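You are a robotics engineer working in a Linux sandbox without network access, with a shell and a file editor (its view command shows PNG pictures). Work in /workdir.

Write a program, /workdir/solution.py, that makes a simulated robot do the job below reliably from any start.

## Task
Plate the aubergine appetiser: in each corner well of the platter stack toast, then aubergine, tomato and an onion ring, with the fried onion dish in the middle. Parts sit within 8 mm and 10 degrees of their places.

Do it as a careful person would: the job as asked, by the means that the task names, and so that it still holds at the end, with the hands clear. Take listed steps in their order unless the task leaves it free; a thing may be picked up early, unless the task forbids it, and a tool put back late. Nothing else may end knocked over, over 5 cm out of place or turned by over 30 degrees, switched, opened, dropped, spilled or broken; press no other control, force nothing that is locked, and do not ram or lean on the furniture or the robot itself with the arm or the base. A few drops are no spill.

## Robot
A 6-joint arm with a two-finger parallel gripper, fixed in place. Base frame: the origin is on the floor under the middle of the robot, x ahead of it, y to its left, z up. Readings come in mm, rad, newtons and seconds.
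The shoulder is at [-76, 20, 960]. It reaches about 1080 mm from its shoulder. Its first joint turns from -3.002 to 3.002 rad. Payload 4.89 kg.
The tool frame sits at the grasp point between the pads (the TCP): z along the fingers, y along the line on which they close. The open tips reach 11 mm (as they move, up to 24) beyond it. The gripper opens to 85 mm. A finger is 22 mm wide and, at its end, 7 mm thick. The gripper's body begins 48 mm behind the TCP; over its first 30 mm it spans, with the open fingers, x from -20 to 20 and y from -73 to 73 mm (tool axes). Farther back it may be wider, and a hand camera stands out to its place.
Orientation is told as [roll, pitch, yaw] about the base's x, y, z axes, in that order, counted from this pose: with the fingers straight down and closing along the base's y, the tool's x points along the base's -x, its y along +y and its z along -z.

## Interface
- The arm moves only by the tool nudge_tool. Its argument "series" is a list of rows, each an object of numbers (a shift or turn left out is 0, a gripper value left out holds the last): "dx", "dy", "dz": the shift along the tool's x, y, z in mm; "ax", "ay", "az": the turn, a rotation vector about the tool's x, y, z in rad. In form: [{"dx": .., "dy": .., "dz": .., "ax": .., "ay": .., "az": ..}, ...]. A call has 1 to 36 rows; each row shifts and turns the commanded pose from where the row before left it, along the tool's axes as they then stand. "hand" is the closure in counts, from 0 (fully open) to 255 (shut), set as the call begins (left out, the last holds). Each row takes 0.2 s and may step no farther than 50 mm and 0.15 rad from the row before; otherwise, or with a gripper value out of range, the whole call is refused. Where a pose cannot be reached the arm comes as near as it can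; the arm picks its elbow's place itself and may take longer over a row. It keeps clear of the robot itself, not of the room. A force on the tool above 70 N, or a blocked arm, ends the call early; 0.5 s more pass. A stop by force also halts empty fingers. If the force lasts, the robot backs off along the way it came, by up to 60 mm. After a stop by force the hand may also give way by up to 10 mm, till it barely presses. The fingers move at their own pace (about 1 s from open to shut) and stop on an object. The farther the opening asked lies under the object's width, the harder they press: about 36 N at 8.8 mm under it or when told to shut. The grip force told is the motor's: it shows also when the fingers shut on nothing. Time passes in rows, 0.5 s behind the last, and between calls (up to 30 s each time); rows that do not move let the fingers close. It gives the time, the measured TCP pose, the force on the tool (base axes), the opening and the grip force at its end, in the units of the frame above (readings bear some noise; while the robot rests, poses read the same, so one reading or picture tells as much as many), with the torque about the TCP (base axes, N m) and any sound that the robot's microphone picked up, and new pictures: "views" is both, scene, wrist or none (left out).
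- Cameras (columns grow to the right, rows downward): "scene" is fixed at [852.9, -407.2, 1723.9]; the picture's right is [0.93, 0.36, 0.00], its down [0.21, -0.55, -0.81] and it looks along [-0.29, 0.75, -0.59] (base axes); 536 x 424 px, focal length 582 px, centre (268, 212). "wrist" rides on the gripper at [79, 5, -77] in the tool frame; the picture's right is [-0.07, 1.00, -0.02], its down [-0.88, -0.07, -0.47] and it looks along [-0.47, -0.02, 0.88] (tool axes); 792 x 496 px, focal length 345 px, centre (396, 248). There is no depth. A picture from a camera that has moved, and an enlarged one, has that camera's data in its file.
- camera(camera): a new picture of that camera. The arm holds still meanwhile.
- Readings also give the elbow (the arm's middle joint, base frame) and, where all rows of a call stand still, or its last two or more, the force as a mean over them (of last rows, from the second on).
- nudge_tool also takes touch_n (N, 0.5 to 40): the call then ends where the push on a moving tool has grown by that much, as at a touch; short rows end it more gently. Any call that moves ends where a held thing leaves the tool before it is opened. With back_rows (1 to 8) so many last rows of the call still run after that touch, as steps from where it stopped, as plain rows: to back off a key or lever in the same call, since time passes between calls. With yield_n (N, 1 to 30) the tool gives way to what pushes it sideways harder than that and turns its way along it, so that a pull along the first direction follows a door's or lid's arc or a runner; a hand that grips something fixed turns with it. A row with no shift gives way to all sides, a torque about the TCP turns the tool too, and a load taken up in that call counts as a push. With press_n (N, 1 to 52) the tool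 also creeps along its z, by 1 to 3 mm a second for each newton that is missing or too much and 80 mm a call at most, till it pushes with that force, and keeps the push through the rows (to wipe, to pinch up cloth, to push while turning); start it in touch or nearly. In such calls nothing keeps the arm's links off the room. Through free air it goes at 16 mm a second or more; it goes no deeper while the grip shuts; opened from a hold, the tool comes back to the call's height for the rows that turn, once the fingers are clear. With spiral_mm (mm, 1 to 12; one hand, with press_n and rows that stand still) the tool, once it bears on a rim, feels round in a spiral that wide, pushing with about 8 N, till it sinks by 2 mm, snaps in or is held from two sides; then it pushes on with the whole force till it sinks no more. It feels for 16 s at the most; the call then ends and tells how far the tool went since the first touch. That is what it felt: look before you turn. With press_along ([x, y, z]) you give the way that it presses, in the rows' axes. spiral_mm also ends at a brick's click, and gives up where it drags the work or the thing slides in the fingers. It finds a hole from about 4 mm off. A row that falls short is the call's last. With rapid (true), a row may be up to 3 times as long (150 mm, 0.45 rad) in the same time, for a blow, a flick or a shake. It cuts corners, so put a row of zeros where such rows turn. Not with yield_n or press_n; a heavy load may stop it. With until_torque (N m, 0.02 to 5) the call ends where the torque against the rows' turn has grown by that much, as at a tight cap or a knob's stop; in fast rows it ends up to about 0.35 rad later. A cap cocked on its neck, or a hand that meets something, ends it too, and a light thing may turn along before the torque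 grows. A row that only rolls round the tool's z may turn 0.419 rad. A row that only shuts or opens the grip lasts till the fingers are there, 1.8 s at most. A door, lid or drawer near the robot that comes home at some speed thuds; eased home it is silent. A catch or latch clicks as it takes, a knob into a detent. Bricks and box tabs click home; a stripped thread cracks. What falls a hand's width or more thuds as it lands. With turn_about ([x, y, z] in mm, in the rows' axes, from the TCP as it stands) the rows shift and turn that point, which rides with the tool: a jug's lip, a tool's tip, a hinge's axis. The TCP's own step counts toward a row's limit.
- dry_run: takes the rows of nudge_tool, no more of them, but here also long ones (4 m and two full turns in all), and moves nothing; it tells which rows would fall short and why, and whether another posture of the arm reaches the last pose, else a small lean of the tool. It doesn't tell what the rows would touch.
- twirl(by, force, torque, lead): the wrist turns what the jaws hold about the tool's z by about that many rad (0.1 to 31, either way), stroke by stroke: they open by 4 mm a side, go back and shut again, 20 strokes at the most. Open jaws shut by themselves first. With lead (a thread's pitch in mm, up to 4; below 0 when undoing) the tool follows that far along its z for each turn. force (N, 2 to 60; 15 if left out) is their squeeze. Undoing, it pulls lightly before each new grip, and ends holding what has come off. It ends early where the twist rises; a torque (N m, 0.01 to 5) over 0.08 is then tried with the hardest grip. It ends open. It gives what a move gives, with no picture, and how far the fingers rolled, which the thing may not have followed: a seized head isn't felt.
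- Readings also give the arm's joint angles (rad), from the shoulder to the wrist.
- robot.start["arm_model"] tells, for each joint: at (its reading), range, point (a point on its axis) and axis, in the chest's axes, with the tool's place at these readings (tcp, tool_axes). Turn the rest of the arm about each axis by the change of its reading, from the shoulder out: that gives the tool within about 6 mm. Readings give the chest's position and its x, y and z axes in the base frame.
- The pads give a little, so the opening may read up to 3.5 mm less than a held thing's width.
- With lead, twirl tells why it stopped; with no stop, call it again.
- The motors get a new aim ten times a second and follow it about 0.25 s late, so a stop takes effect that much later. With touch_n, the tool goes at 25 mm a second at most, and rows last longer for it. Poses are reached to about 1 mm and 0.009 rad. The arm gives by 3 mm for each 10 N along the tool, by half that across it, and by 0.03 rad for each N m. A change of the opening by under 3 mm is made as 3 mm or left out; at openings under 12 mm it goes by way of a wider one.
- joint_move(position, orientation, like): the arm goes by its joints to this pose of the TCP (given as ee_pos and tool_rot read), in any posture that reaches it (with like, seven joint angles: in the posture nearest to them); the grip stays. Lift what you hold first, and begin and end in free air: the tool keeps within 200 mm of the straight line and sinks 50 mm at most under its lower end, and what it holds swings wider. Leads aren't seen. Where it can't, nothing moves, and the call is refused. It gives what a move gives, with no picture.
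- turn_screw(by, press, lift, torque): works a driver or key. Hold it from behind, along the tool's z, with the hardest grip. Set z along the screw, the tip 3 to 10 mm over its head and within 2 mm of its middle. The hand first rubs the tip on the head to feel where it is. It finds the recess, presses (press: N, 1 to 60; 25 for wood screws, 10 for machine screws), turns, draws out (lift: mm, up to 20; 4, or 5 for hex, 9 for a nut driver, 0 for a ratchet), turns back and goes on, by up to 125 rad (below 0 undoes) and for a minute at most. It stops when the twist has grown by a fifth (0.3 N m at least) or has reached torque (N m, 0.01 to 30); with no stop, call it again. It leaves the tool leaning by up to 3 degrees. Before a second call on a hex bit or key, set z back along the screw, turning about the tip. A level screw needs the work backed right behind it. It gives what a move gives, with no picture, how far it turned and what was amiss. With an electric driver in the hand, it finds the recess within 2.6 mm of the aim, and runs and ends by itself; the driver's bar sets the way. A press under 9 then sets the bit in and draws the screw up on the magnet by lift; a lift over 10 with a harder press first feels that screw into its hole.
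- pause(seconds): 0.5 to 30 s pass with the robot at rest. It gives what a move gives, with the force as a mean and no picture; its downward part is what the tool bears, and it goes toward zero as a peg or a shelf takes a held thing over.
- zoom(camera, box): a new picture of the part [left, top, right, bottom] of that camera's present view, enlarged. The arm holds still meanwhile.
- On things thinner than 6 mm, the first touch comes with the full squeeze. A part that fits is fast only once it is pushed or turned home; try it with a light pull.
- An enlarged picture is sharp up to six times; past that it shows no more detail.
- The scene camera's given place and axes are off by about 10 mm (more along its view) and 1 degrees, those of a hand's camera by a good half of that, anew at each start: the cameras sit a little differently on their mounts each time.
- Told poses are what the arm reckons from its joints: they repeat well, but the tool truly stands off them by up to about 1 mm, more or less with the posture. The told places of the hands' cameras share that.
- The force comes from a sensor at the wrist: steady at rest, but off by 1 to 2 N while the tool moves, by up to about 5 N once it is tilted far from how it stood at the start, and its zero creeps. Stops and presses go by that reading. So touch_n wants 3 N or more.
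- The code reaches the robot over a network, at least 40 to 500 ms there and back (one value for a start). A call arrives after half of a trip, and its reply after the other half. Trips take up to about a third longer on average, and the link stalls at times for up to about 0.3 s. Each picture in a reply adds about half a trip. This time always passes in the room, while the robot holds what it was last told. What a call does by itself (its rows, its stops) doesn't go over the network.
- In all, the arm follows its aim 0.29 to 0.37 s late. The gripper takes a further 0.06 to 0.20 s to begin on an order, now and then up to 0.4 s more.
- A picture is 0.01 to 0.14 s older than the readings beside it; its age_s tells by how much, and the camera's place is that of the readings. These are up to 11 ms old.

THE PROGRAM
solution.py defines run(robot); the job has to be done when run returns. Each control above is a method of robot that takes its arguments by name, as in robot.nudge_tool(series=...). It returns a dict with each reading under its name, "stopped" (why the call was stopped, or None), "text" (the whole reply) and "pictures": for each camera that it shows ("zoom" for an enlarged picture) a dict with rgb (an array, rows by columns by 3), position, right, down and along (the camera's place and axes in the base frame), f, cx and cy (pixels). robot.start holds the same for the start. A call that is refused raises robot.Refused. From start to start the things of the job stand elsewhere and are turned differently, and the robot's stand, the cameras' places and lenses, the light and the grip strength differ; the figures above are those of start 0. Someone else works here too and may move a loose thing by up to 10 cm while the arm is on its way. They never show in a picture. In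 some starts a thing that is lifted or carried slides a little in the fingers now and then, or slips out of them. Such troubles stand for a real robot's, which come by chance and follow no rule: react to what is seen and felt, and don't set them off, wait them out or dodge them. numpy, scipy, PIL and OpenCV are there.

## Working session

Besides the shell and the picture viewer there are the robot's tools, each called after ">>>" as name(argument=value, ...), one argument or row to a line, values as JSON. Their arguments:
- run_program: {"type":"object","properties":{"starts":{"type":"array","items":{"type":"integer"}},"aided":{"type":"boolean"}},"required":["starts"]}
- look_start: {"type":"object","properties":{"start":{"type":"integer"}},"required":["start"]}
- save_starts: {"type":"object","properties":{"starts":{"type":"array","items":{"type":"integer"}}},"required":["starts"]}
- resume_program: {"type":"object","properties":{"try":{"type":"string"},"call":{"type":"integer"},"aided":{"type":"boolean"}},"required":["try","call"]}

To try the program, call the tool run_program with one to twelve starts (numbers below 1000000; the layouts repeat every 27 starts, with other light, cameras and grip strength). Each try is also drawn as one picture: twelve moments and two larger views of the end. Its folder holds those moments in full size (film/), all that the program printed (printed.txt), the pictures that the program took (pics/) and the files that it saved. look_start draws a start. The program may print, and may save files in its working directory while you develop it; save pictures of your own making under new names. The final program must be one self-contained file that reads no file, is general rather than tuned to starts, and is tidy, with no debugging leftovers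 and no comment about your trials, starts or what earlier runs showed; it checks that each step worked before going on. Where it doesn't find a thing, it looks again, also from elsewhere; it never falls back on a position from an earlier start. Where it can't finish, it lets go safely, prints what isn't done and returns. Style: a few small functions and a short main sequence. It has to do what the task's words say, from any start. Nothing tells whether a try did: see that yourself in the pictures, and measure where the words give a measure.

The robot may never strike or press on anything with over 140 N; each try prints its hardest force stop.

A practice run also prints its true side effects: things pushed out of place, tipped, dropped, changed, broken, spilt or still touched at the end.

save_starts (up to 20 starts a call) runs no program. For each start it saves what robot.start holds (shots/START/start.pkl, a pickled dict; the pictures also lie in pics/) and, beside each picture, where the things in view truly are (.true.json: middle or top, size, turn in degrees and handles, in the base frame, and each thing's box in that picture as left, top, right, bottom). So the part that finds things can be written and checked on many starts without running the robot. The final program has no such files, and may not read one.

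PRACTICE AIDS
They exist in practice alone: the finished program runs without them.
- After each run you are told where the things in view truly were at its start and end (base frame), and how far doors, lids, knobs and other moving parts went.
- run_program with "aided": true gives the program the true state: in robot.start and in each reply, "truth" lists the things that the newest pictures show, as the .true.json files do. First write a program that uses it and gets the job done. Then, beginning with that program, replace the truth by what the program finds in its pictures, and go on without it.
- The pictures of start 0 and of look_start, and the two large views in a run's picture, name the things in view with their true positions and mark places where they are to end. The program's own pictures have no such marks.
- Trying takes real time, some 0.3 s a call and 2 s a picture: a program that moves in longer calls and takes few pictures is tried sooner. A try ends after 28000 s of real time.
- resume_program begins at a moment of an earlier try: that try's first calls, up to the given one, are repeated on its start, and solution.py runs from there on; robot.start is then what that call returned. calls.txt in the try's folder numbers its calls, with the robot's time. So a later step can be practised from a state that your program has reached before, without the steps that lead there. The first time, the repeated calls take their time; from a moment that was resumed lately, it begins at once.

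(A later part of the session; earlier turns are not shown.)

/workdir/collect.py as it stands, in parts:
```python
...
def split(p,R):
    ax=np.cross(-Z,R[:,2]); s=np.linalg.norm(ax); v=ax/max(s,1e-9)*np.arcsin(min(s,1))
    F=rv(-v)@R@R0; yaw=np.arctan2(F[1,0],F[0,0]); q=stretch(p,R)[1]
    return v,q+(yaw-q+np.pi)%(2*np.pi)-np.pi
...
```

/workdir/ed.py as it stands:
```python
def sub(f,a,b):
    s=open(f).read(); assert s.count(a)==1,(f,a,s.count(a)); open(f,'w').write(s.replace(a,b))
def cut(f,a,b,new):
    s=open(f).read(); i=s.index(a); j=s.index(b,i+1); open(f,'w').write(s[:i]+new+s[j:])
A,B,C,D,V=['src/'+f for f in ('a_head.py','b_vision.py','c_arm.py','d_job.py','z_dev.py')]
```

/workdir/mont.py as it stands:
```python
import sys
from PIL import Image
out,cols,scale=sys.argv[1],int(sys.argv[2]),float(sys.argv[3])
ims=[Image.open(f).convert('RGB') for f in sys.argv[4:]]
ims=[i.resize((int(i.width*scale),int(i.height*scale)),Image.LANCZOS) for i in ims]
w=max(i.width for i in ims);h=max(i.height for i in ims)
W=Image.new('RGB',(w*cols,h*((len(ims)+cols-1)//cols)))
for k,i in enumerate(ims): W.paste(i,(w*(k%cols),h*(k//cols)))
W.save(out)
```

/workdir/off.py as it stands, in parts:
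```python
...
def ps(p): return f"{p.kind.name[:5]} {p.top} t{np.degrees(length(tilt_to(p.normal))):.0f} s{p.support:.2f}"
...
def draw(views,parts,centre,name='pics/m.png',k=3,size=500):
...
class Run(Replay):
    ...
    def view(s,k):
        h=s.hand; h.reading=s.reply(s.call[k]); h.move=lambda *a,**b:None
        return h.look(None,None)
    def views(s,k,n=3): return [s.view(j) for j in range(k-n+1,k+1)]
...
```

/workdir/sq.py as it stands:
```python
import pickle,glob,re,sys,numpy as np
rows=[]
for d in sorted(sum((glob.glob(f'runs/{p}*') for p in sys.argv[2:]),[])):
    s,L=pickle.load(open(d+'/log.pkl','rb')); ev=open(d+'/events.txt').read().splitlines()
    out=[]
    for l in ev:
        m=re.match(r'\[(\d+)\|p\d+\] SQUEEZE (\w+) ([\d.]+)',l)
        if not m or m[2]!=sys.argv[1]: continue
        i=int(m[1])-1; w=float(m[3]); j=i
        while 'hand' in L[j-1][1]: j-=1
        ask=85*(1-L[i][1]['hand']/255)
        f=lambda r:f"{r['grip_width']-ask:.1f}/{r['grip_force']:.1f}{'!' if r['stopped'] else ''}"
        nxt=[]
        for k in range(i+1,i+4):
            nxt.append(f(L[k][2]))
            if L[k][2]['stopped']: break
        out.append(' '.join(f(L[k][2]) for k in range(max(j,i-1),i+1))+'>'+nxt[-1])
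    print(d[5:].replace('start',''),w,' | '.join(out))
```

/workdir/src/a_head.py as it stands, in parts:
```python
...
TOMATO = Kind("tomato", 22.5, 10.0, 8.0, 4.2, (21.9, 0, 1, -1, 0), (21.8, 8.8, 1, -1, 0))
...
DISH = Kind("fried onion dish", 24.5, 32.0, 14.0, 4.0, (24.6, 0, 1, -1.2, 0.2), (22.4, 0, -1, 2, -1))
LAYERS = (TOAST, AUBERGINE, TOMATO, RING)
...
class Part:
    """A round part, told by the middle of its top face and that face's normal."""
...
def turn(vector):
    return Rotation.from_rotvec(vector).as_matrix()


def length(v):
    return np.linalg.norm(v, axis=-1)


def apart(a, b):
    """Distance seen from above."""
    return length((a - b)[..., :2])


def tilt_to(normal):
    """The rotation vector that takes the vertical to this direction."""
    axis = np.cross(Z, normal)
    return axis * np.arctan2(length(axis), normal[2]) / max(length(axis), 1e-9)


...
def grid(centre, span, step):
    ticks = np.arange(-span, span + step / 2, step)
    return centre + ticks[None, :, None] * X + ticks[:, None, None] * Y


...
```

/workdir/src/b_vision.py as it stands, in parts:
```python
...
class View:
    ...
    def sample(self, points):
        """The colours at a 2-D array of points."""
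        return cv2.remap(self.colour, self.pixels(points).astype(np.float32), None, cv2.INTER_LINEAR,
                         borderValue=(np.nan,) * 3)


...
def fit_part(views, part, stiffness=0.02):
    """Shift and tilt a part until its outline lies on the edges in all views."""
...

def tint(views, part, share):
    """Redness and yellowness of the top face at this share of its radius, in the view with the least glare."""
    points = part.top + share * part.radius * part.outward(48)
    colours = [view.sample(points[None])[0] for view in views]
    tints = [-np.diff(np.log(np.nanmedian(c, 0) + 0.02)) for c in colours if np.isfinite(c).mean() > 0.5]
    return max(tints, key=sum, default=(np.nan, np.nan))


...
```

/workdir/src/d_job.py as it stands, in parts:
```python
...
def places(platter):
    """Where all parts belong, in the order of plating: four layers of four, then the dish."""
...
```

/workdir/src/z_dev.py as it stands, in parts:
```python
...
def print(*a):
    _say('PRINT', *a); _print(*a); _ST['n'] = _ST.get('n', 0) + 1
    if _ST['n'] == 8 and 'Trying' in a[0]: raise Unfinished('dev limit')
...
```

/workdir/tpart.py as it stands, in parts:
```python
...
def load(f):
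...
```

```bash
cd /workdir && g(){ sed -n '/MEASURE tomat/,$p' runs/018_start$1/events.txt | sed 's/; the commanded.*\[/ [/; s/\] [a-z][a-z][a-z]:.*/]/; s/  */ /g' | grep -v -e CONFIRM | cut -c1-150; }; g 22 | head -64
```

```text
[208|p92] MEASURE tomat [764.2 413.9 873.2] t2 s1.00 shift [ 0. -0.8 0.6] 3007
[208|p92] GRASP lean 0.0 gap 5.0 post [727.7 0.4 0.7] bite 7.6 crowd 0.4
[210|p93] ONEVIEW 1.0 [-0.1 -0.3 -0.1] [0.2 0.9 0. ] 1.0 F 0.1
[212|p93] FEEL [ 0. -0.1 0.7] [0.0, -0.4, 0.6] 0.0
[213|p93] STOPPED stopped in row 1: the held thing left the tool [0.3, -0.4, 0.7]
[217|p93] SQUEEZE tomat 43.0 38.7 1.6 [0.3, -0.6, 1.6]
[221|p94] ONEVIEW 0.3 [-0.1 -0. -0.6] [-2. 0.6 0. ] 0.53 F 0.8
[223|p94] FEEL [ 0.4 0.9 -0.5] [0.3, -0.4, 1.0] 0.7
[230|p97] INSPECT [603.3 550.3] 9 strays []
[233|p100] MEASURE tomat [785.4 350.4 873.9] t3 s1.00 shift [ 0. -0.6 1.1] 1975
[233|p100] GRASP lean 0.0 gap 5.0 post [725.2 0.3 -1.4] bite 7.6 crowd 0.0
[235|p101] ONEVIEW 1.0 [-0.2 0.3 0.1] [ 0.4 -0.6 0. ] 1.0 F 0.1
[237|p101] FEEL [ 0. -0. 0.1] [0.2, -0.7, 0.5] 0.0
[239|p101] SQUEEZE tomat 43.0 39.2 1.8 [0.5, -0.5, 1.4]
[243|p102] ONEVIEW 0.3 [-0. 0. -0.] [ 0.3 -1. 0. ] 0.66 F 1.3
[245|p102] FEEL [-0.6 -0.3 -0.5] [0.1, 0.0, 1.5] 1.5
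[252|p105] INSPECT [603.3 550.3] 10 strays []
[255|p108] MEASURE tomat [815.9 281.9 873.5] t3 s1.00 shift [-0.3 -0.3 0.8] 1602
[255|p108] GRASP lean 0.0 gap 5.0 post [730.2 0.2 -0.7] bite 7.6 crowd 0.1
[257|p109] ONEVIEW 1.0 [-0.3 0.3 -0.1] [ 0.2 -0.5 0. ] 1.0 F 0.1
[259|p109] FEEL [-0.1 0.1 -0. ] [0.2, -0.4, 0.6] 0.1
[261|p109] SQUEEZE tomat 43.0 39.2 2.7 [0.2, 0.1, 1.8]
[265|p110] ONEVIEW 0.3 [-0.1 0. -0.4] [-1.2 -1.6 0. ] 0.56 F 1.5
[267|p110] FEEL [0. 0.3 0.5] [0.2, -0.3, 1.1] 1.2
[274|p113] INSPECT [603.4 550.3] 11 strays []
[277|p116] MEASURE tomat [818.3 171.8 876. ] t14 s0.93 shift [-0.1 -0.5 3.6] 1614
[277|p116] GRASP lean 0.0 gap 5.0 post [756.1 0. -1.2] bite 7.6 crowd 0.0
[279|p117] ONEVIEW 1.0 [0.3 0.8 0.4] [-0.4 -1.4 0. ] 0.77 F 0.1
[281|p117] STOPPED stopped in row 8: the force on the tool changed by as much as was asked [0.9, -0.6, 1.8]
[282|p117] STOPPED stopped in row 2: the force on the tool changed by as much as was asked [1.0, -0.2, 1.4]
[282|p117] FEEL [ 0.1 -0.8 1.7] [1.0, -0.2, 1.4] 0.0
[293|p117] SQUEEZE tomat 43.0 38.1 0.9 [1.9, -0.5, 2.1]
[297|p118] ONEVIEW 0.3 [0. 0. 0.2] [-0.2 -0. 0. ] 0.06 F 0.1
[297|p118] PRINT Trying again: the tomato slipped out of the fingers
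[298|p119] ONEVIEW 0.3 [ 0. -0. 0.1] [-0.1 0.1 -0. ] 0.03 F 0.0
[307|p125] CLOSE [577.4 473.3 898. ] far ['tomat [578.2 472.1 897.8] t10 s0.98'] near ['tomat [578. 473.2 897.3] t3 s1.00']
[307|p125] INSPECT [603.5 550.1] 11 strays []
[315|p133] SURVEY 6 onion [706.8 291. 872.5] t0 s1.00; onion [760.4 208.8 872. ] t0 s1.00; onion [671.8 357.6 872.5] t1 s1.00; tomat [811.6 169. 872.1
[318|p136] MEASURE tomat [811.8 169. 876.2] t15 s0.92 shift [ 0.3 -0. 4. ] 1629
[318|p136] GRASP lean 0.0 gap 5.0 post [753.1 0.1 -1.2] bite 7.6 crowd 0.0
[320|p137] ONEVIEW 1.0 [0.3 0.6 0.5] [-1. -1.2 0. ] 0.71 F 0.1
[322|p137] STOPPED stopped in row 8: the force on the tool changed by as much as was asked [1.2, -0.6, 1.6]
[323|p137] STOPPED stopped in row 2: the force on the tool changed by as much as was asked [1.0, -0.7, 1.4]
[323|p137] FEEL [-0.2 0.4 1.5] [1.0, -0.7, 1.4] 0.1
[368|p137] SQUEEZE tomat 43.0 46.7 0.1 [0.9, -0.4, 1.2]
[368|p137] PRINT Trying again: the fingers missed the tomato
[374|p140] INSPECT [603.3 550.1] 11 strays []
[377|p143] MEASURE tomat [806.5 167. 875.9] t14 s0.91 shift [-5.3 -2. -0.3] 1612
[377|p143] GRASP lean 0.0 gap 5.0 post [743.3 0.1 -0.8] bite 7.6 crowd 0.3
[379|p144] ONEVIEW 1.0 [-0.1 0.6 0.2] [ 0.2 -1.3 0. ] 0.79 F 0.1
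[381|p144] STOPPED stopped in row 8: the force on the tool changed by as much as was asked [1.4, -0.6, 1.6]
[381|p144] FEEL [0.5 0.2 1. ] [1.4, -0.6, 1.6] 0.2
[419|p144] SQUEEZE tomat 43.0 35.2 0.9 [0.8, -0.4, 3.7]
[423|p145] ONEVIEW 0.3 [ 0. -0. 0.1] [-0.2 0. -0. ] 0.03 F 0.0
[423|p145] PRINT Trying again: the tomato slipped out of the fingers
[424|p146] ONEVIEW 0.3 [-0. -0. -0.1] [0.1 0.2 0. ] 0.09 F 0.1
[430|p149] INSPECT [603.3 550.2] 11 strays []
[438|p157] SURVEY 6 onion [669.8 356.4 872.6] t0 s1.00; onion [702.3 288.7 872.6] t1 s1.00; onion [752.6 204.4 872.2] t1 s1.00; tomat [800.6 166.1 872
[441|p160] MEASURE tomat [800.5 165.7 876. ] t14 s0.92 shift [-0.1 -0.3 3.5] 1703
[441|p160] GRASP lean 0.0 gap 5.0 post [736.3 0. -0.8] bite 7.6 crowd 0.2
[443|p161] ONEVIEW 1.0 [0. 0.7 0.2] [ 0.3 -1.2 0. ] 0.79 F 0.2
[445|p161] STOPPED stopped in row 8: the force on the tool changed by as much as was asked [1.4, -0.6, 1.3]
[445|p161] FEEL [ 0.3 -0.3 0.6] [1.4, -0.6, 1.3] 0.1
[446|p161] STOPPED stopped in row 1: the held thing left the tool [1.4, -0.1, 2.8]
```

```bash
cd /workdir && sed -n '/MEASURE tomat/,$p' runs/018_start26/events.txt | sed 's/; the commanded.*\[/ [/; s/\] [a-z][a-z][a-z]:.*/]/; s/  */ /g' | grep -v -e CONFIRM -e STOPPED -e CLOSE | cut -c1-120 | head -70; cat > t14.py <<'E'
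exec(open('off.py').read())
R=Run('018_start22'); V=R.views(116); c=np.array([818,172,873.]); p=fit_part(V,Part(TOMATO,R.pl[4],c,Z)); print(ps(p))
a=draw(V,[p],c,None,k=5,size=450)
b=draw(V,[],c,None,k=5,size=450)
cv2.imwrite('pics/m.png',np.vstack([a,b])[...,::-1])
E
python3 t14.py
```

```text
[222|p101] MEASURE tomat [604.6 455.5 867.3] t2 s1.00 shift [ 0. -0.8 0.7] 2297
[222|p101] GRASP lean 0.0 gap 5.0 post [618.1 0.5 -0.6] bite 7.4 crowd 0.0
[224|p102] ONEVIEW 1.0 [0.3 0.1 0.1] [-0.2 0.1 0. ] 1.0 F 0.0
[226|p102] FEEL [-0.1 0.3 -0.1] [0.5, 0.5, 0.3] 0.1
[228|p102] SQUEEZE tomat 41.5 36.4 2.6 [0.4, 0.7, 2.5]
[232|p103] ONEVIEW 0.3 [0. 0. 0.6] [-1. -0.3 0. ] 0.53 F 2.9
[234|p103] FEEL [-0. 0.2 -0.6] [0.5, 0.0, 0.1] 3.0
[241|p106] INSPECT [429.9 517.3] 9 strays []
[244|p109] MEASURE tomat [628.9 379.2 867.5] t2 s1.00 shift [-0.6 -0.8 0.8] 2949
[244|p109] GRASP lean 0.0 gap 5.0 post [590.9 0.4 -0.9] bite 7.4 crowd 0.0
[246|p110] ONEVIEW 1.0 [0.3 0.2 0.2] [-0.4 0.3 0. ] 1.0 F 0.1
[248|p110] FEEL [ 0.2 0.2 -0.1] [0.6, 0.1, 0.7] 0.1
[253|p110] SQUEEZE tomat 41.5 37.2 1.2 [0.3, -0.2, 1.4]
[257|p111] ONEVIEW 0.3 [-0. 0. 0.3] [-0.1 -0.4 0. ] 0.59 F 0.1
[259|p111] FEEL [0.2 0.2 0.2] [0.5, 0.2, 0.5] 0.5
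[266|p114] INSPECT [429.6 517.2] 10 strays []
[269|p117] MEASURE tomat [709. 337.4 867.2] t2 s1.00 shift [-0.5 -0.9 0.2] 1918
[269|p117] GRASP lean 0.0 gap 5.0 post [635.9 0.3 -1.2] bite 7.4 crowd 0.6
[271|p118] ONEVIEW 1.0 [ 0.2 -0.1 0. ] [0.2 0.4 0. ] 1.0 F 0.1
[273|p118] FEEL [0.1 0.6 0.8] [0.3, 0.3, -0.2] 0.0
[275|p118] SQUEEZE tomat 41.5 37.6 1.9 [0.5, -0.1, 1.1]
[279|p119] ONEVIEW 0.3 [-0. 0. 0.2] [-0.9 -0.4 0. ] 0.66 F 1.7
[281|p119] FEEL [1. 0.1 0.2] [0.7, 0.6, 0.2] 0.9
[291|p125] INSPECT [429.8 517.3] 10 strays ['tomat [351.8 518.4 889.4] t10 s0.95']
[294|p128] MEASURE tomat [351.7 518.1 889.4] t9 s0.92 shift [-0.1 -0.3 0. ] 1297
[294|p128] GRASP lean 0.0 gap 5.0 post [558.8 0.9 -1.3] bite 7.4 crowd 0.0
[296|p129] ONEVIEW 1.0 [-0.1 -0.1 0.3] [-0.4 -0.4 0. ] 0.54 F 0.1
[298|p129] FEEL [-0.6 -0.5 0.2] [0.0, -0.1, 0.7] 0.1
[303|p129] SQUEEZE tomat 41.5 36.8 1.3 [0.0, 0.4, 1.0]
[307|p130] ONEVIEW 0.3 [-0. 0. -0.1] [-1.4 -2.7 0.1] 0.53 F 1.0
[309|p130] FEEL [0.7 0.3 0. ] [0.5, 0.4, 0.2] 1.1
[319|p136] INSPECT [429.8 517.3] 10 strays ['tomat [351.3 518.4 889.2] t10 s0.89']
[322|p139] MEASURE tomat [351.4 518.6 889.2] t9 s0.91 shift [ 0. 0.2 -0. ] 1504
[322|p139] GRASP lean 0.0 gap 5.0 post [552. 0.9 -1.4] bite 7.4 crowd 0.0
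[324|p140] ONEVIEW 1.0 [-0.3 -0.1 0.2] [-1.1 -0.6 0. ] 0.44 F 0.1
[326|p140] FEEL [-0.6 -0.7 -0.5] [0.6, 0.5, 0.4] 0.1
[328|p140] SQUEEZE tomat 41.5 38.0 1.2 [0.3, 0.5, 0.4]
[332|p141] ONEVIEW 0.3 [-0.1 0.1 -0.4] [-5. -4.5 0.4] 0.5 F 0.9
[334|p141] FEEL [-0.2 -0.3 -0.7] [0.4, 0.6, 0.3] 0.9
[344|p147] INSPECT [429.7 517.2] 10 strays ['tomat [350.9 517.4 889.9] t11 s0.89']
[347|p150] MEASURE tomat [351. 517.6 889.2] t10 s0.91 shift [ 0.1 0.1 -0.7] 1437
[347|p150] GRASP lean 0.0 gap 5.0 post [552. 0.9 -1.3] bite 7.4 crowd 0.0
[349|p151] ONEVIEW 1.0 [-0. -0.2 0.4] [-1.1 -0.5 0. ] 0.44 F 0.2
[351|p151] FEEL [-0.7 -0.5 -0.5] [0.6, 0.3, 0.2] 0.2
[353|p151] SQUEEZE tomat 41.5 37.6 0.7 [0.4, 0.8, -0.6]
[357|p152] ONEVIEW 0.3 [-0.1 0.1 -0.9] [-4. -4.7 0.4] 0.5 F 0.0
[359|p152] FEEL [ 0. -0.1 0.8] [0.2, 0.2, -0.2] 0.7
[369|p158] INSPECT [429.7 517.2] 10 strays ['tomat [351.4 517.7 889.8] t10 s0.88']
[372|p161] MEASURE tomat [351.3 517.5 889.7] t9 s0.90 shift [-0. -0.1 -0. ] 1383
[372|p161] GRASP lean 0.0 gap 5.0 post [552.6 0.9 -1.3] bite 7.4 crowd 0.0
[374|p162] ONEVIEW 1.0 [-0.2 0.1 0.4] [-1.3 -0.6 0. ] 0.46 F 0.1
[376|p162] FEEL [-0.6 0.2 -0. ] [0.5, 0.1, 0.3] 0.0
[381|p162] SQUEEZE tomat 41.5 36.4 1.5 [0.9, -0.2, 0.8]
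[385|p163] ONEVIEW 0.3 [-0.1 0.1 -0.2] [-4. -4.2 0.3] 0.47 F 1.2
[387|p163] FEEL [-0.4 -0.2 0.5] [0.7, 0.5, -0.5] 1.2
[397|p169] INSPECT [429.7 517. ] 10 strays ['tomat [350.8 517.7 889.6] t11 s0.92']
[400|p172] MEASURE tomat [350.8 517.5 889.3] t9 s0.85 shift [ 0. -0.2 -0.3] 1207
[400|p172] GRASP lean 0.0 gap 5.0 post [553.7 0.9 -1.3] bite 7.4 crowd 0.0
[402|p173] ONEVIEW 1.0 [-0.2 0.2 0.2] [-0.6 -0.7 0. ] 0.48 F 0.0
[404|p173] FEEL [ 0.6 -0.4 0.2] [0.4, 0.3, -0.1] 0.0
[406|p173] SQUEEZE tomat 41.5 37.6 1.2 [0.4, 0.2, 0.7]
[410|p174] ONEVIEW 0.3 [-0.1 0.1 -0.5] [-3. -4.4 0.2] 0.53 F 0.8
[412|p174] FEEL [ 0. 0.1 -0.3] [0.1, -0.1, 0.0] 1.1
[422|p180] INSPECT [429.7 517.1] 10 strays ['tomat [351. 518.3 889.6] t11 s0.92']
[425|p183] MEASURE tomat [351. 518.1 889.5] t10 s0.93 shift [ 0. -0.1 -0.1] 1358
[425|p183] GRASP lean 0.0 gap 5.0 post [555.8 0.9 -1.3] bite 7.4 crowd 0.0
[427|p184] ONEVIEW 1.0 [-0.1 -0. 0.3] [-0.9 -0.6 0. ] 0.5 F 0.1
[429|p184] FEEL [ 1. -0.7 0.5] [0.2, 0.2, -0.6] 0.1
[437|p184] SQUEEZE tomat 41.5 36.8 0.7 [0.5, 0.1, -0.4]
[441|p185] ONEVIEW 0.3 [-0.1 0.1 -0.4] [-3.5 -4.2 0.3] 0.44 F 1.1
tomat [818.3 171.8 876. ] t14 s0.93
```

View /workdir/pics/m.png

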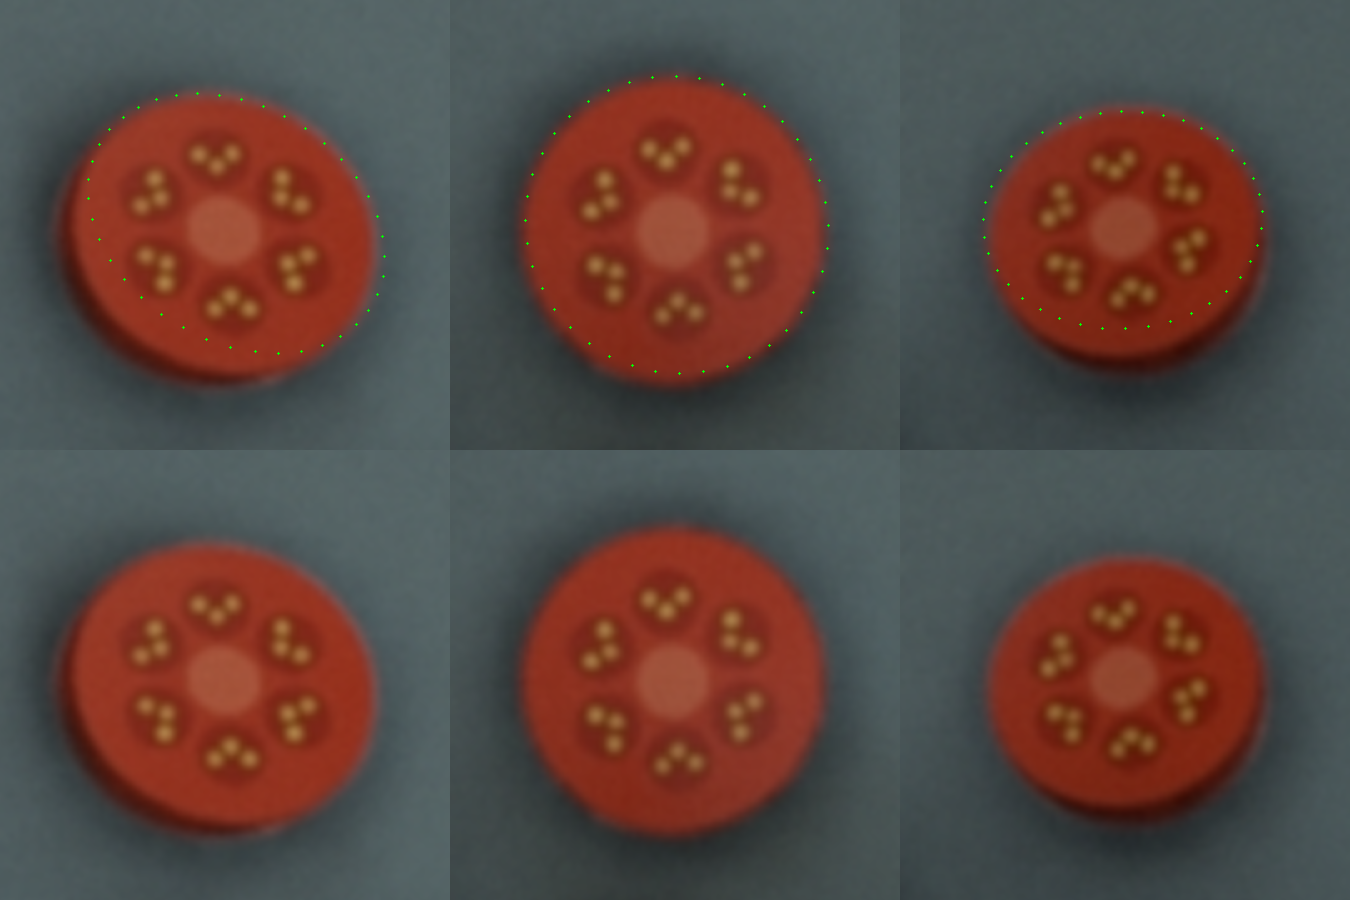

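```bash
cd /workdir && cp -r src src_018 && python3 - <<'E'
exec(open('ed.py').read())
sub(B,'def tint(views','''def face_patterns(views, points, blur):
    """The fine pattern that each view shows at a 2-D array of points, less what is hidden from any of them."""
    greens = np.log([view.sample(points)[..., 1] + 0.1 for view in views])
    seen = np.isfinite(greens).all(0) * np.clip((28 - length(grid(np.zeros(3), 28, 1))) / 4, 0, 1)

    def smooth(sigma):
        total = ndimage.gaussian_filter(np.nan_to_num(greens) * seen, (0, sigma, sigma))
        return total / (ndimage.gaussian_filter(seen, sigma) + 1e-9)

    patterns = (smooth(blur) - smooth(2.5 * blur)) * seen
    return patterns / (np.linalg.norm(patterns, axis=(1, 2), keepdims=True) + 1e-9)


def fit_face(views, part):
    """Raise and tilt a slice until the views agree on the pattern of its top, which shadows do not mislead."""
    face = grid(np.zeros(3), 28, 1) * 0.88 * part.radius / 28
    clear = [view for view in views if np.isfinite(view.sample(part.top + face)).mean() > 0.8]
    clear = sorted(clear, key=lambda view: length(view.eye - part.top))[:3]
    if len(clear) < 2:
        return part
    fit = part
    for blur in (3, 3, 2, 2, 1.2, 1.2):
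        offsets = face @ turn(tilt_to(fit.normal)).T
        low, high = (face_patterns(clear, fit.top + offsets + rise * fit.normal, blur) for rise in (-0.25, 0.25))
        misfit, slope = (x - x.mean(0) for x in ((low + high) / 2, (high - low) * 2))
        levers = np.dstack([np.ones(face.shape[:2]), np.cross(offsets, fit.normal)])
        step = np.linalg.lstsq((slope[..., None] * levers).reshape(-1, 4), -misfit.ravel(), rcond=1e-6)[0]
        fit = replace(fit, top=fit.top + step[0] * fit.normal, normal=turn(step[1:]) @ fit.normal)
    DBG.append(np.sum(misfit ** 2) / (len(clear) - 1))
    if np.sum(misfit ** 2) > 0.3 * (len(clear) - 1):
        return part
    return fit_part(views, fit, stiffness=(0.02, 0.02, 20, 20, 20, 20))


def tint(views''')
E
cat > t15.py <<'E'
exec(open('off.py').read())
import re
from multiprocessing import Pool
cv2.setNumThreads(1); DBG=[]
KINDS={k.name[:5]:k for k in LAYERS+(DISH,)}
def one(d):
    R=Run(d[5:]); ev=open(d+'/events.txt').read(); out=[]; jobs=[]
    m=re.search(r'\|p(\d+)\] SURVEY.*',ev); V=R.views(int(m[1]),8)
    for k,x in re.findall(r'(\w+) \[(.*?)\] t',m[0]):
        c=np.array(x.split(),float)
        if c[2]-R.pl[2]>18: k='fried'
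        jobs.append(('S',V,k,c,int(m[1])))
    for K,k,x in re.findall(r'\|p(\d+)\] MEASURE (\w+) \[(.*?)\]',ev)[:20]: jobs.append(('M',int(K),k,np.array(x.split(),float),int(K)))
    for K,x in re.findall(r'\|p(\d+)\] CLOSE \[(.*?)\] far \[.tomat',ev)[:3]: jobs.append(('C',int(K),'tomat',np.array(x.split(),float),int(K)))
    close=[int(x) for x in re.findall(r'\|p(\d+)\] CLOSE',ev)]; done=set()
    for K,xy,n in re.findall(r'\|p(\d+)\] INSPECT \[(.*?)\] (\d+) strays \[\]',ev):
        if int(n) not in (4,8,12,17) or n in done: continue
        K=int(K); done.add(n)
        while K in close: K-=3
        pl=R.pl.copy(); pl[:2]=np.array(xy.split(),float); V=R.views(K)
        for g in places(pl)[int(n)-4-(n=='17'):int(n)]: jobs.append(('I',V,g.kind.name[:5],g.top,K))
    for w,V,k,c,K in jobs:
        if k=='onion': continue
        if isinstance(V,int): V=R.views(V)
        V=[v for v in V if np.isfinite(v.sample(c[None,None])).all()]
        if len(V)<2: continue
        p=fit_part(V,Part(KINDS[k],R.pl[4],c,Z)); DBG.clear(); q=fit_face(V,p)
        ref=c[2] if w=='I' else R.pl[2]-14*R.pl[4]+8+p.height
        out.append((d[5:],K,w,k,[np.degrees(length(tilt_to(p.normal))),np.degrees(length(tilt_to(q.normal))),p.top[2]-ref,q.top[2]-ref,apart(p.top,q.top),p.support,q.support,(DBG or [np.nan])[0]],c))
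    return out
with Pool(2) as p: A=sum(p.map(one,sorted(glob.glob('runs/01[678]*'))),[])
pickle.dump(A,open('pics/face.pkl','wb'))
print('n | tilt old, new | dz old,new | shift | support old,new | misfit  (5/50/95 %)')
for w,k in sorted({a[2:4] for a in A}):
    F=np.array([a[4] for a in A if a[2:4]==(w,k)])
    print(w,k,len(F),' | '.join('/'.join(f"{x:.{1 if j<5 else 2}f}" for x in np.nanpercentile(F[:,j],[5,50,95])) for j in range(8)))
E
time python3 t15.py
```

```text
n | tilt old, new | dz old,new | shift | support old,new | misfit  (5/50/95 %)
C tomat 22 1.3/2.3/10.3 | 0.1/0.3/0.8 | 21.9/23.8/26.8 | 22.5/24.0/27.0 | 0.1/0.2/1.2 | 0.89/0.99/1.00 | 0.61/0.99/1.00 | 0.02/0.07/0.20
I auber 120 0.2/0.6/1.6 | 0.1/0.4/0.9 | -1.3/-0.1/0.8 | -1.3/-0.1/0.6 | 0.0/0.1/0.2 | 0.84/0.99/1.00 | 0.83/0.99/1.00 | 0.03/0.08/0.17
I fried 23 1.5/2.2/3.3 | 0.1/0.4/0.9 | 0.0/0.8/1.3 | -6.1/-5.0/-4.2 | 1.8/2.2/2.4 | 0.91/0.94/1.00 | 0.41/0.45/0.50 | 0.03/0.07/0.13
I toast 120 0.2/1.0/2.3 | 0.1/0.3/0.8 | -1.4/-0.5/0.3 | -1.2/-0.2/0.7 | 0.0/0.1/0.4 | 0.94/0.99/1.00 | 0.90/0.98/1.00 | 0.03/0.08/0.19
I tomat 100 0.9/2.5/10.2 | 0.1/0.6/4.3 | -1.5/-0.4/0.7 | -1.7/-0.2/0.8 | 0.0/0.4/0.9 | 0.90/0.99/1.00 | 0.84/0.97/1.00 | 0.04/0.19/0.46
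M auber 125 0.1/0.6/14.2 | 0.1/0.3/14.2 | -8.7/-0.4/0.5 | -8.4/-0.3/0.7 | 0.0/0.1/0.2 | 1.00/1.00/1.00 | 1.00/1.00/1.00 | 0.01/0.04/0.13
M fried 23 1.3/1.7/13.1 | 0.1/0.4/12.7 | -4.7/0.3/1.1 | -10.0/-5.0/-4.2 | 1.5/1.8/2.1 | 0.97/1.00/1.00 | 0.41/0.47/0.49 | 0.03/0.04/0.11
M toast 133 0.3/1.1/2.9 | 0.1/0.3/1.0 | -1.9/-0.6/0.6 | -1.5/-0.2/1.2 | 0.1/0.2/0.3 | 1.00/1.00/1.00 | 1.00/1.00/1.00 | 0.03/0.07/0.15
M tomat 133 0.7/2.1/14.0 | 0.1/0.3/0.8 | -2.1/-0.4/21.3 | -1.8/-0.1/21.8 | 0.1/0.2/1.2 | 0.91/1.00/1.00 | 0.75/1.00/1.00 | 0.02/0.06/0.22
S auber 120 0.1/0.5/14.2 | 0.1/0.3/14.4 | -8.1/-0.3/1.0 | -7.3/-0.1/1.1 | 0.0/0.1/0.4 | 1.00/1.00/1.00 | 0.99/1.00/1.00 | 0.02/0.05/0.16
S fried 30 0.9/1.6/13.5 | 0.1/0.5/13.2 | -6.3/-0.1/1.4 | -11.9/-5.2/-3.4 | 0.0/2.9/3.8 | 0.85/0.96/1.00 | 0.44/0.54/0.91 | 0.02/0.06/0.53
S toast 120 0.3/0.7/1.8 | 0.2/0.4/0.9 | -2.9/-0.3/0.9 | -2.7/0.0/1.3 | 0.0/0.2/0.5 | 0.98/1.00/1.00 | 0.96/1.00/1.00 | 0.03/0.08/0.19
S tomat 120 0.7/1.5/8.3 | 0.2/0.5/3.2 | -3.1/-0.4/1.4 | -2.5/-0.1/1.6 | 0.0/0.3/0.6 | 0.92/0.99/1.00 | 0.91/0.99/1.00 | 0.03/0.09/0.28
real	1m18.918s
user	2m10.953s
sys	0m5.039s
```

```bash
cd /workdir && cat > t16.py <<'E'
exec(open('off.py').read())
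DBG=[]
A=pickle.load(open('pics/face.pkl','rb'))
import collections
print(collections.Counter((a[0][4:],a[2],a[3]) for a in A if a[3]!='fried' and not a[4][7]<.3))
print(collections.Counter((a[0][4:],a[2],a[3]) for a in A if a[3]!='fried' and a[4][6]<.8))
rows=[]
for n,K,c in (('018_start26',128,[351.7,518.1,889.4]),('018_start26',122,[351.7,518.1,889.4]),):
    R=Run(n); V=R.views(K); c=np.array(c); p=fit_part(V,Part(TOMATO,R.pl[4],c,Z)); q=fit_face(V,p); print(ps(p),ps(q),DBG)
    rows.append(draw(V,[q],c,None,k=5,size=400))
a=max((a for a in A if a[2:4]==('I','tomat') and a[4][7]<.6),key=lambda a:a[4][7]); R=Run(a[0]); V=R.views(a[1]); print(a)
rows.append(draw(V,[],a[5],None,k=5,size=400))
R=Run('018_start22'); V=R.views(116); c=np.array([818,172,873.]); p=fit_part(V,Part(TOMATO,R.pl[4],c,Z)); print(ps(p),ps(fit_face(V,p)))
cv2.imwrite('pics/m.png',np.vstack(rows)[...,::-1])
E
python3 t16.py
```

```text
Counter({('start4', 'I', 'tomat'): 4, ('start9', 'I', 'tomat'): 4, ('start26', 'S', 'tomat'): 4, ('start10', 'I', 'tomat'): 3, ('start25', 'I', 'tomat'): 3, ('start3', 'I', 'tomat'): 2, ('start4', 'S', 'tomat'): 2, ('start12', 'S', 'tomat'): 2, ('start16', 'I', 'tomat'): 2, ('start24', 'I', 'tomat'): 2, ('start5', 'I', 'tomat'): 1, ('start6', 'I', 'tomat'): 1, ('start19', 'I', 'tomat'): 1, ('start8', 'I', 'tomat'): 1, ('start2', 'I', 'tomat'): 1, ('start26', 'M', 'tomat'): 1, ('start26', 'C', 'tomat'): 1, ('start26', 'I', 'toast'): 1})
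Counter({('start26', 'M', 'tomat'): 7, ('start26', 'C', 'tomat'): 2, ('start1', 'I', 'auber'): 1, ('start5', 'I', 'auber'): 1, ('start17', 'I', 'tomat'): 1, ('start8', 'I', 'toast'): 1, ('start20', 'I', 'auber'): 1, ('start21', 'I', 'auber'): 1})
tomat [351.7 518.  889.7] t9 s0.92 tomat [351.2 517.  890.4] t0 s0.58 [np.float64(0.2463604228608292)]
tomat [351.8 517.9 889.6] t10 s0.75 tomat [351.8 517.9 889.6] t10 s0.75 [np.float64(0.2463604228608292), np.float64(0.3070022379651581)]
('016_start4', 128, 'I', 'tomat', [np.float64(2.9351406846463686), np.float64(2.9351406846463686), np.float64(-1.497469624709197), np.float64(-1.497469624709197), np.float64(0.0), np.float64(0.9375), np.float64(0.9375), np.float64(0.5441507982033961)], array([507.4, 655.6, 899.8]))
tomat [818.3 171.8 876. ] t14 s0.93 tomat [817.  171.8 873.4] t1 s0.96
```

View /workdir/pics/m.png

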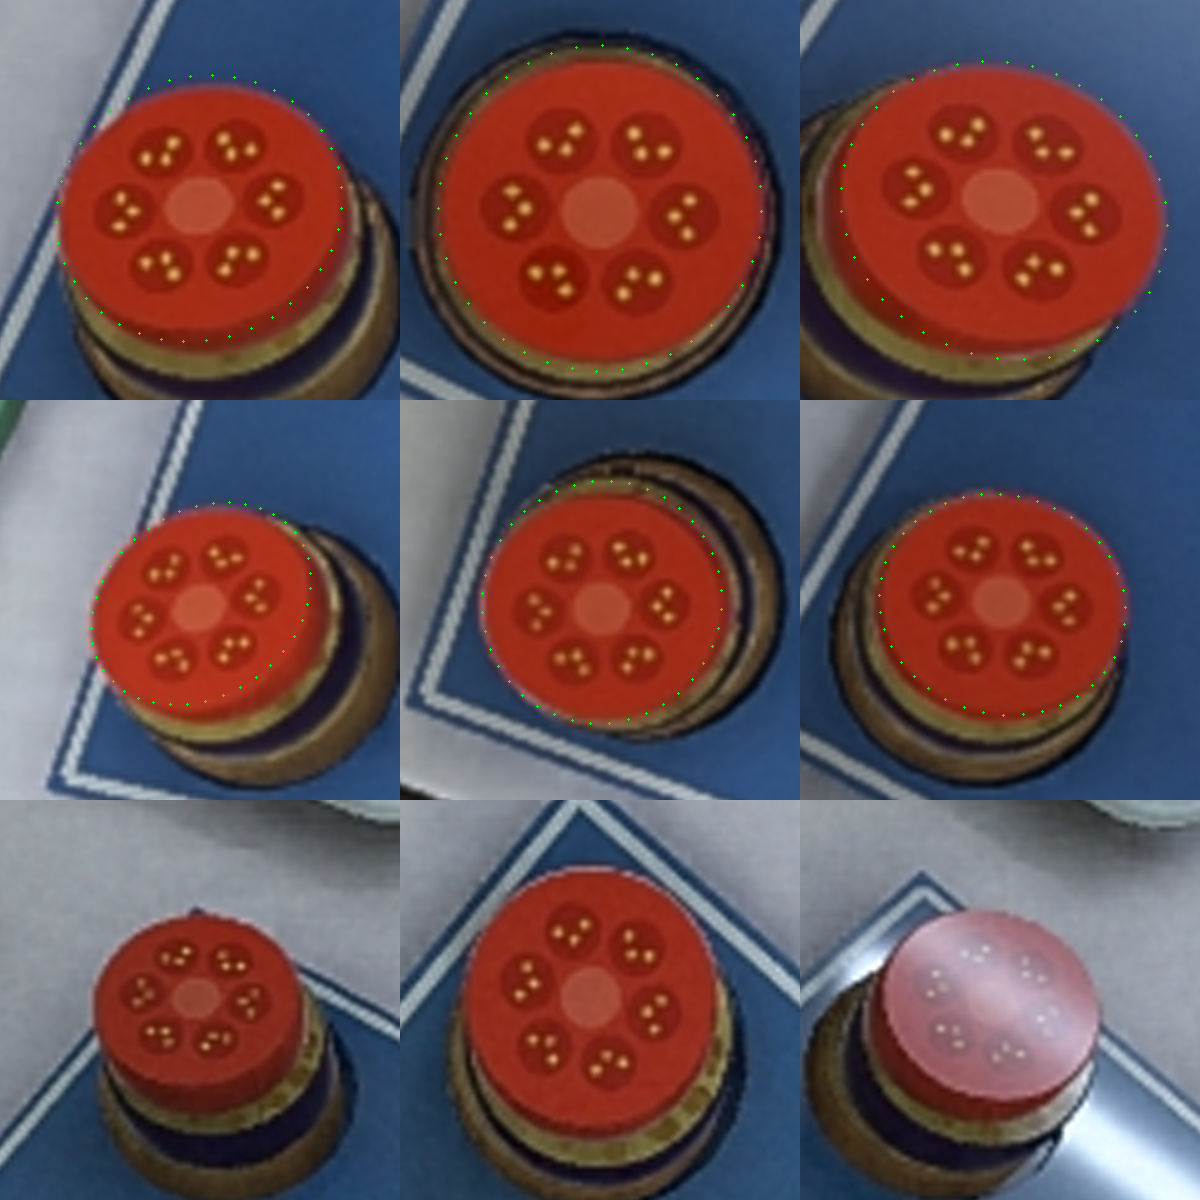

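```bash
cd /workdir && python3 - <<'E'
import pickle
s,L=pickle.load(open('runs/018_start26/log.pkl','rb'))
for i in list(range(225,229))+list(range(247,254))+list(range(271,286)):
    n_,a,r=L[i]; print(i+1,len(a['series']),a.get('hand'),r['grip_width'],r['grip_force'],r['force'],r['ee_pos'][2],r['clock'],(r['stopped'] or '')[:45], r.get('sound') or '')
E
python3 sq.py tomat 018 | cut -c1-200; cat > t17.py <<'E'
exec(open('off.py').read())
R=Run('018_start26'); out=[]
for k in (103,111,119,130):
    v=R.view(k); out.append(draw([v],[],R.hand.position-10*Z,None,k=2.2,size=400))
cv2.imwrite('pics/m.png',np.hstack(out)[...,::-1])
E
python3 t17.py; cat src/x_exp.py; ls runs | grep -e '^01[0-5]' | tr '\n' ' '
```

```text
226 8 None 52.4 0.1 [0.5, 0.5, 0.3] 882.4 598.9  
227 1 143 36.4 3.0 [0.6, 0.7, 2.3] 883.3 600.4  
228 1 None 36.4 2.6 [0.4, 0.7, 2.5] 883.3 601.3  
229 5 None 36.4 3.0 [0.3, 0.4, -0.5] 902.5 603.0  
248 8 None 52.0 0.1 [0.6, 0.1, 0.7] 882.6 652.0  
249 1 143 37.6 0.0 [0.1, 0.0, 1.0] 882.6 653.9 stopped in row 1: the held thing left the too 
250 1 None 38.0 0.5 [0.3, 0.0, 0.7] 882.6 654.8  
251 1 118 46.0 0.1 [0.4, 0.0, 0.7] 882.6 656.1  
252 1 144 37.2 0.6 [0.5, 0.0, 1.2] 882.8 657.4  
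253 1 None 37.2 1.2 [0.3, -0.2, 1.4] 882.8 658.3  
254 5 None 37.2 1.2 [0.3, -0.1, -0.5] 902.7 660.0  
272 3 None 52.0 0.2 [0.5, -0.2, 0.4] 895.1 705.7  
273 8 None 52.0 0.0 [0.3, 0.3, -0.2] 883.1 708.0  
274 1 143 37.6 1.4 [0.5, -0.1, 0.9] 882.6 709.3  
275 1 None 37.6 1.9 [0.5, -0.1, 1.1] 882.6 710.2  
276 5 None 37.6 0.9 [0.1, 0.2, -0.5] 902.4 711.9  
277 6 None 37.6 1.6 [0.0, 0.1, -0.9] 963.8 714.0  
278 11 None 37.6 0.6 [0.6, 0.4, 0.0] 964.3 716.9  
279 4 None 37.6 1.7 [0.4, 0.3, 0.7] 932.2 718.5  
280 5 None 37.6 1.4 [-0.3, -0.2, 0.2] 915.6 720.3  
281 6 None 37.6 0.9 [0.7, 0.6, 0.2] 907.6 722.2  
282 2 106 49.6 0.1 [0.4, 0.3, -0.1] 907.7 723.6  
283 4 None 49.6 0.0 [0.8, 0.1, -0.5] 927.4 725.1  
284 4 None 49.6 0.1 [0.7, 0.5, -0.5] 963.9 726.6  
285 2 0 85.2 0.1 [0.5, 0.4, -0.3] 963.9 728.4  
286 15 None 85.2 0.2 [0.3, 1.0, -0.2] 1038.8 732.1  

def run(robot):
    job = Plating(Hand(robot)); hand = job.hand
    job.platter = calibrate(hand); job.survey(RING)
    rng = np.random.default_rng(1); out = open('exp.txt', 'w', buffering=1)
    hand.squeeze = lambda p: True
    of = lambda k: [p for p in job.stock if p.kind is k][:4]
    fmt = lambda r: f"{r['grip_width'] - w:.1f}/{r['grip_force']:.1f}{'S' if r['stopped'] else ''}"
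    for guess, under in [(p, 0) for p in of(RING)] + list(zip(of(TOMATO), (1.7, 2.5, 3.3, 4.2))):
        for _ in range(3):
            try:
                part, obstacles = job.measure(guess); job.grasp(part, obstacles); break
            except Setback: job.let_go()
        w = 2 * part.radius; position, axes = hand.position, hand.axes
        print('#', part.kind.name[:5], part.top.round(), round(w, 1), under, file=out)
        for rep in range(36 if under else 15):
            R = turn(part.normal * rng.uniform(-0.25, 0.25))
            hand.move(part.top + R @ (position - part.top) + axes[:, 1] * rng.uniform(-0.6, 0.6), R @ axes, hand=counts(w + 10))
            if under:
                hand.send(STILL * 2, hand=counts(w - under)); print(fmt(hand.reading), file=out)
            else:
                for k in range(1, 7):
                    hand.send(STILL, hand=counts(w) + 2 * k); print(fmt(hand.reading), end=' ', file=out)
                    if hand.reading['grip_force'] > 0.9: break
                    hand.send(STILL, hand=counts(w) + 2 * k - 10)
                print(file=out)
                if k == 6: break
            hand.send(STILL, hand=counts(w + 10))
        hand.open_to(w + 10); job.let_go()
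    out.close()
_m = Hand.move
def _mv(s, *a, **k):
    with suppress(Setback): _m(s, *a, **k)
Hand.move = _mv
010_start6 011_start23 011_start6 012_start23 013_start23 014_start23 015_start1 015_start23 015_start3 015_start6 Traceback (most recent call last):
  File "/workdir/sq.py", line 11, in <module>
    ask=85*(1-L[i][1]['hand']/255)
              ~~~~~~~^^^^^^^^
KeyError: 'hand'
```

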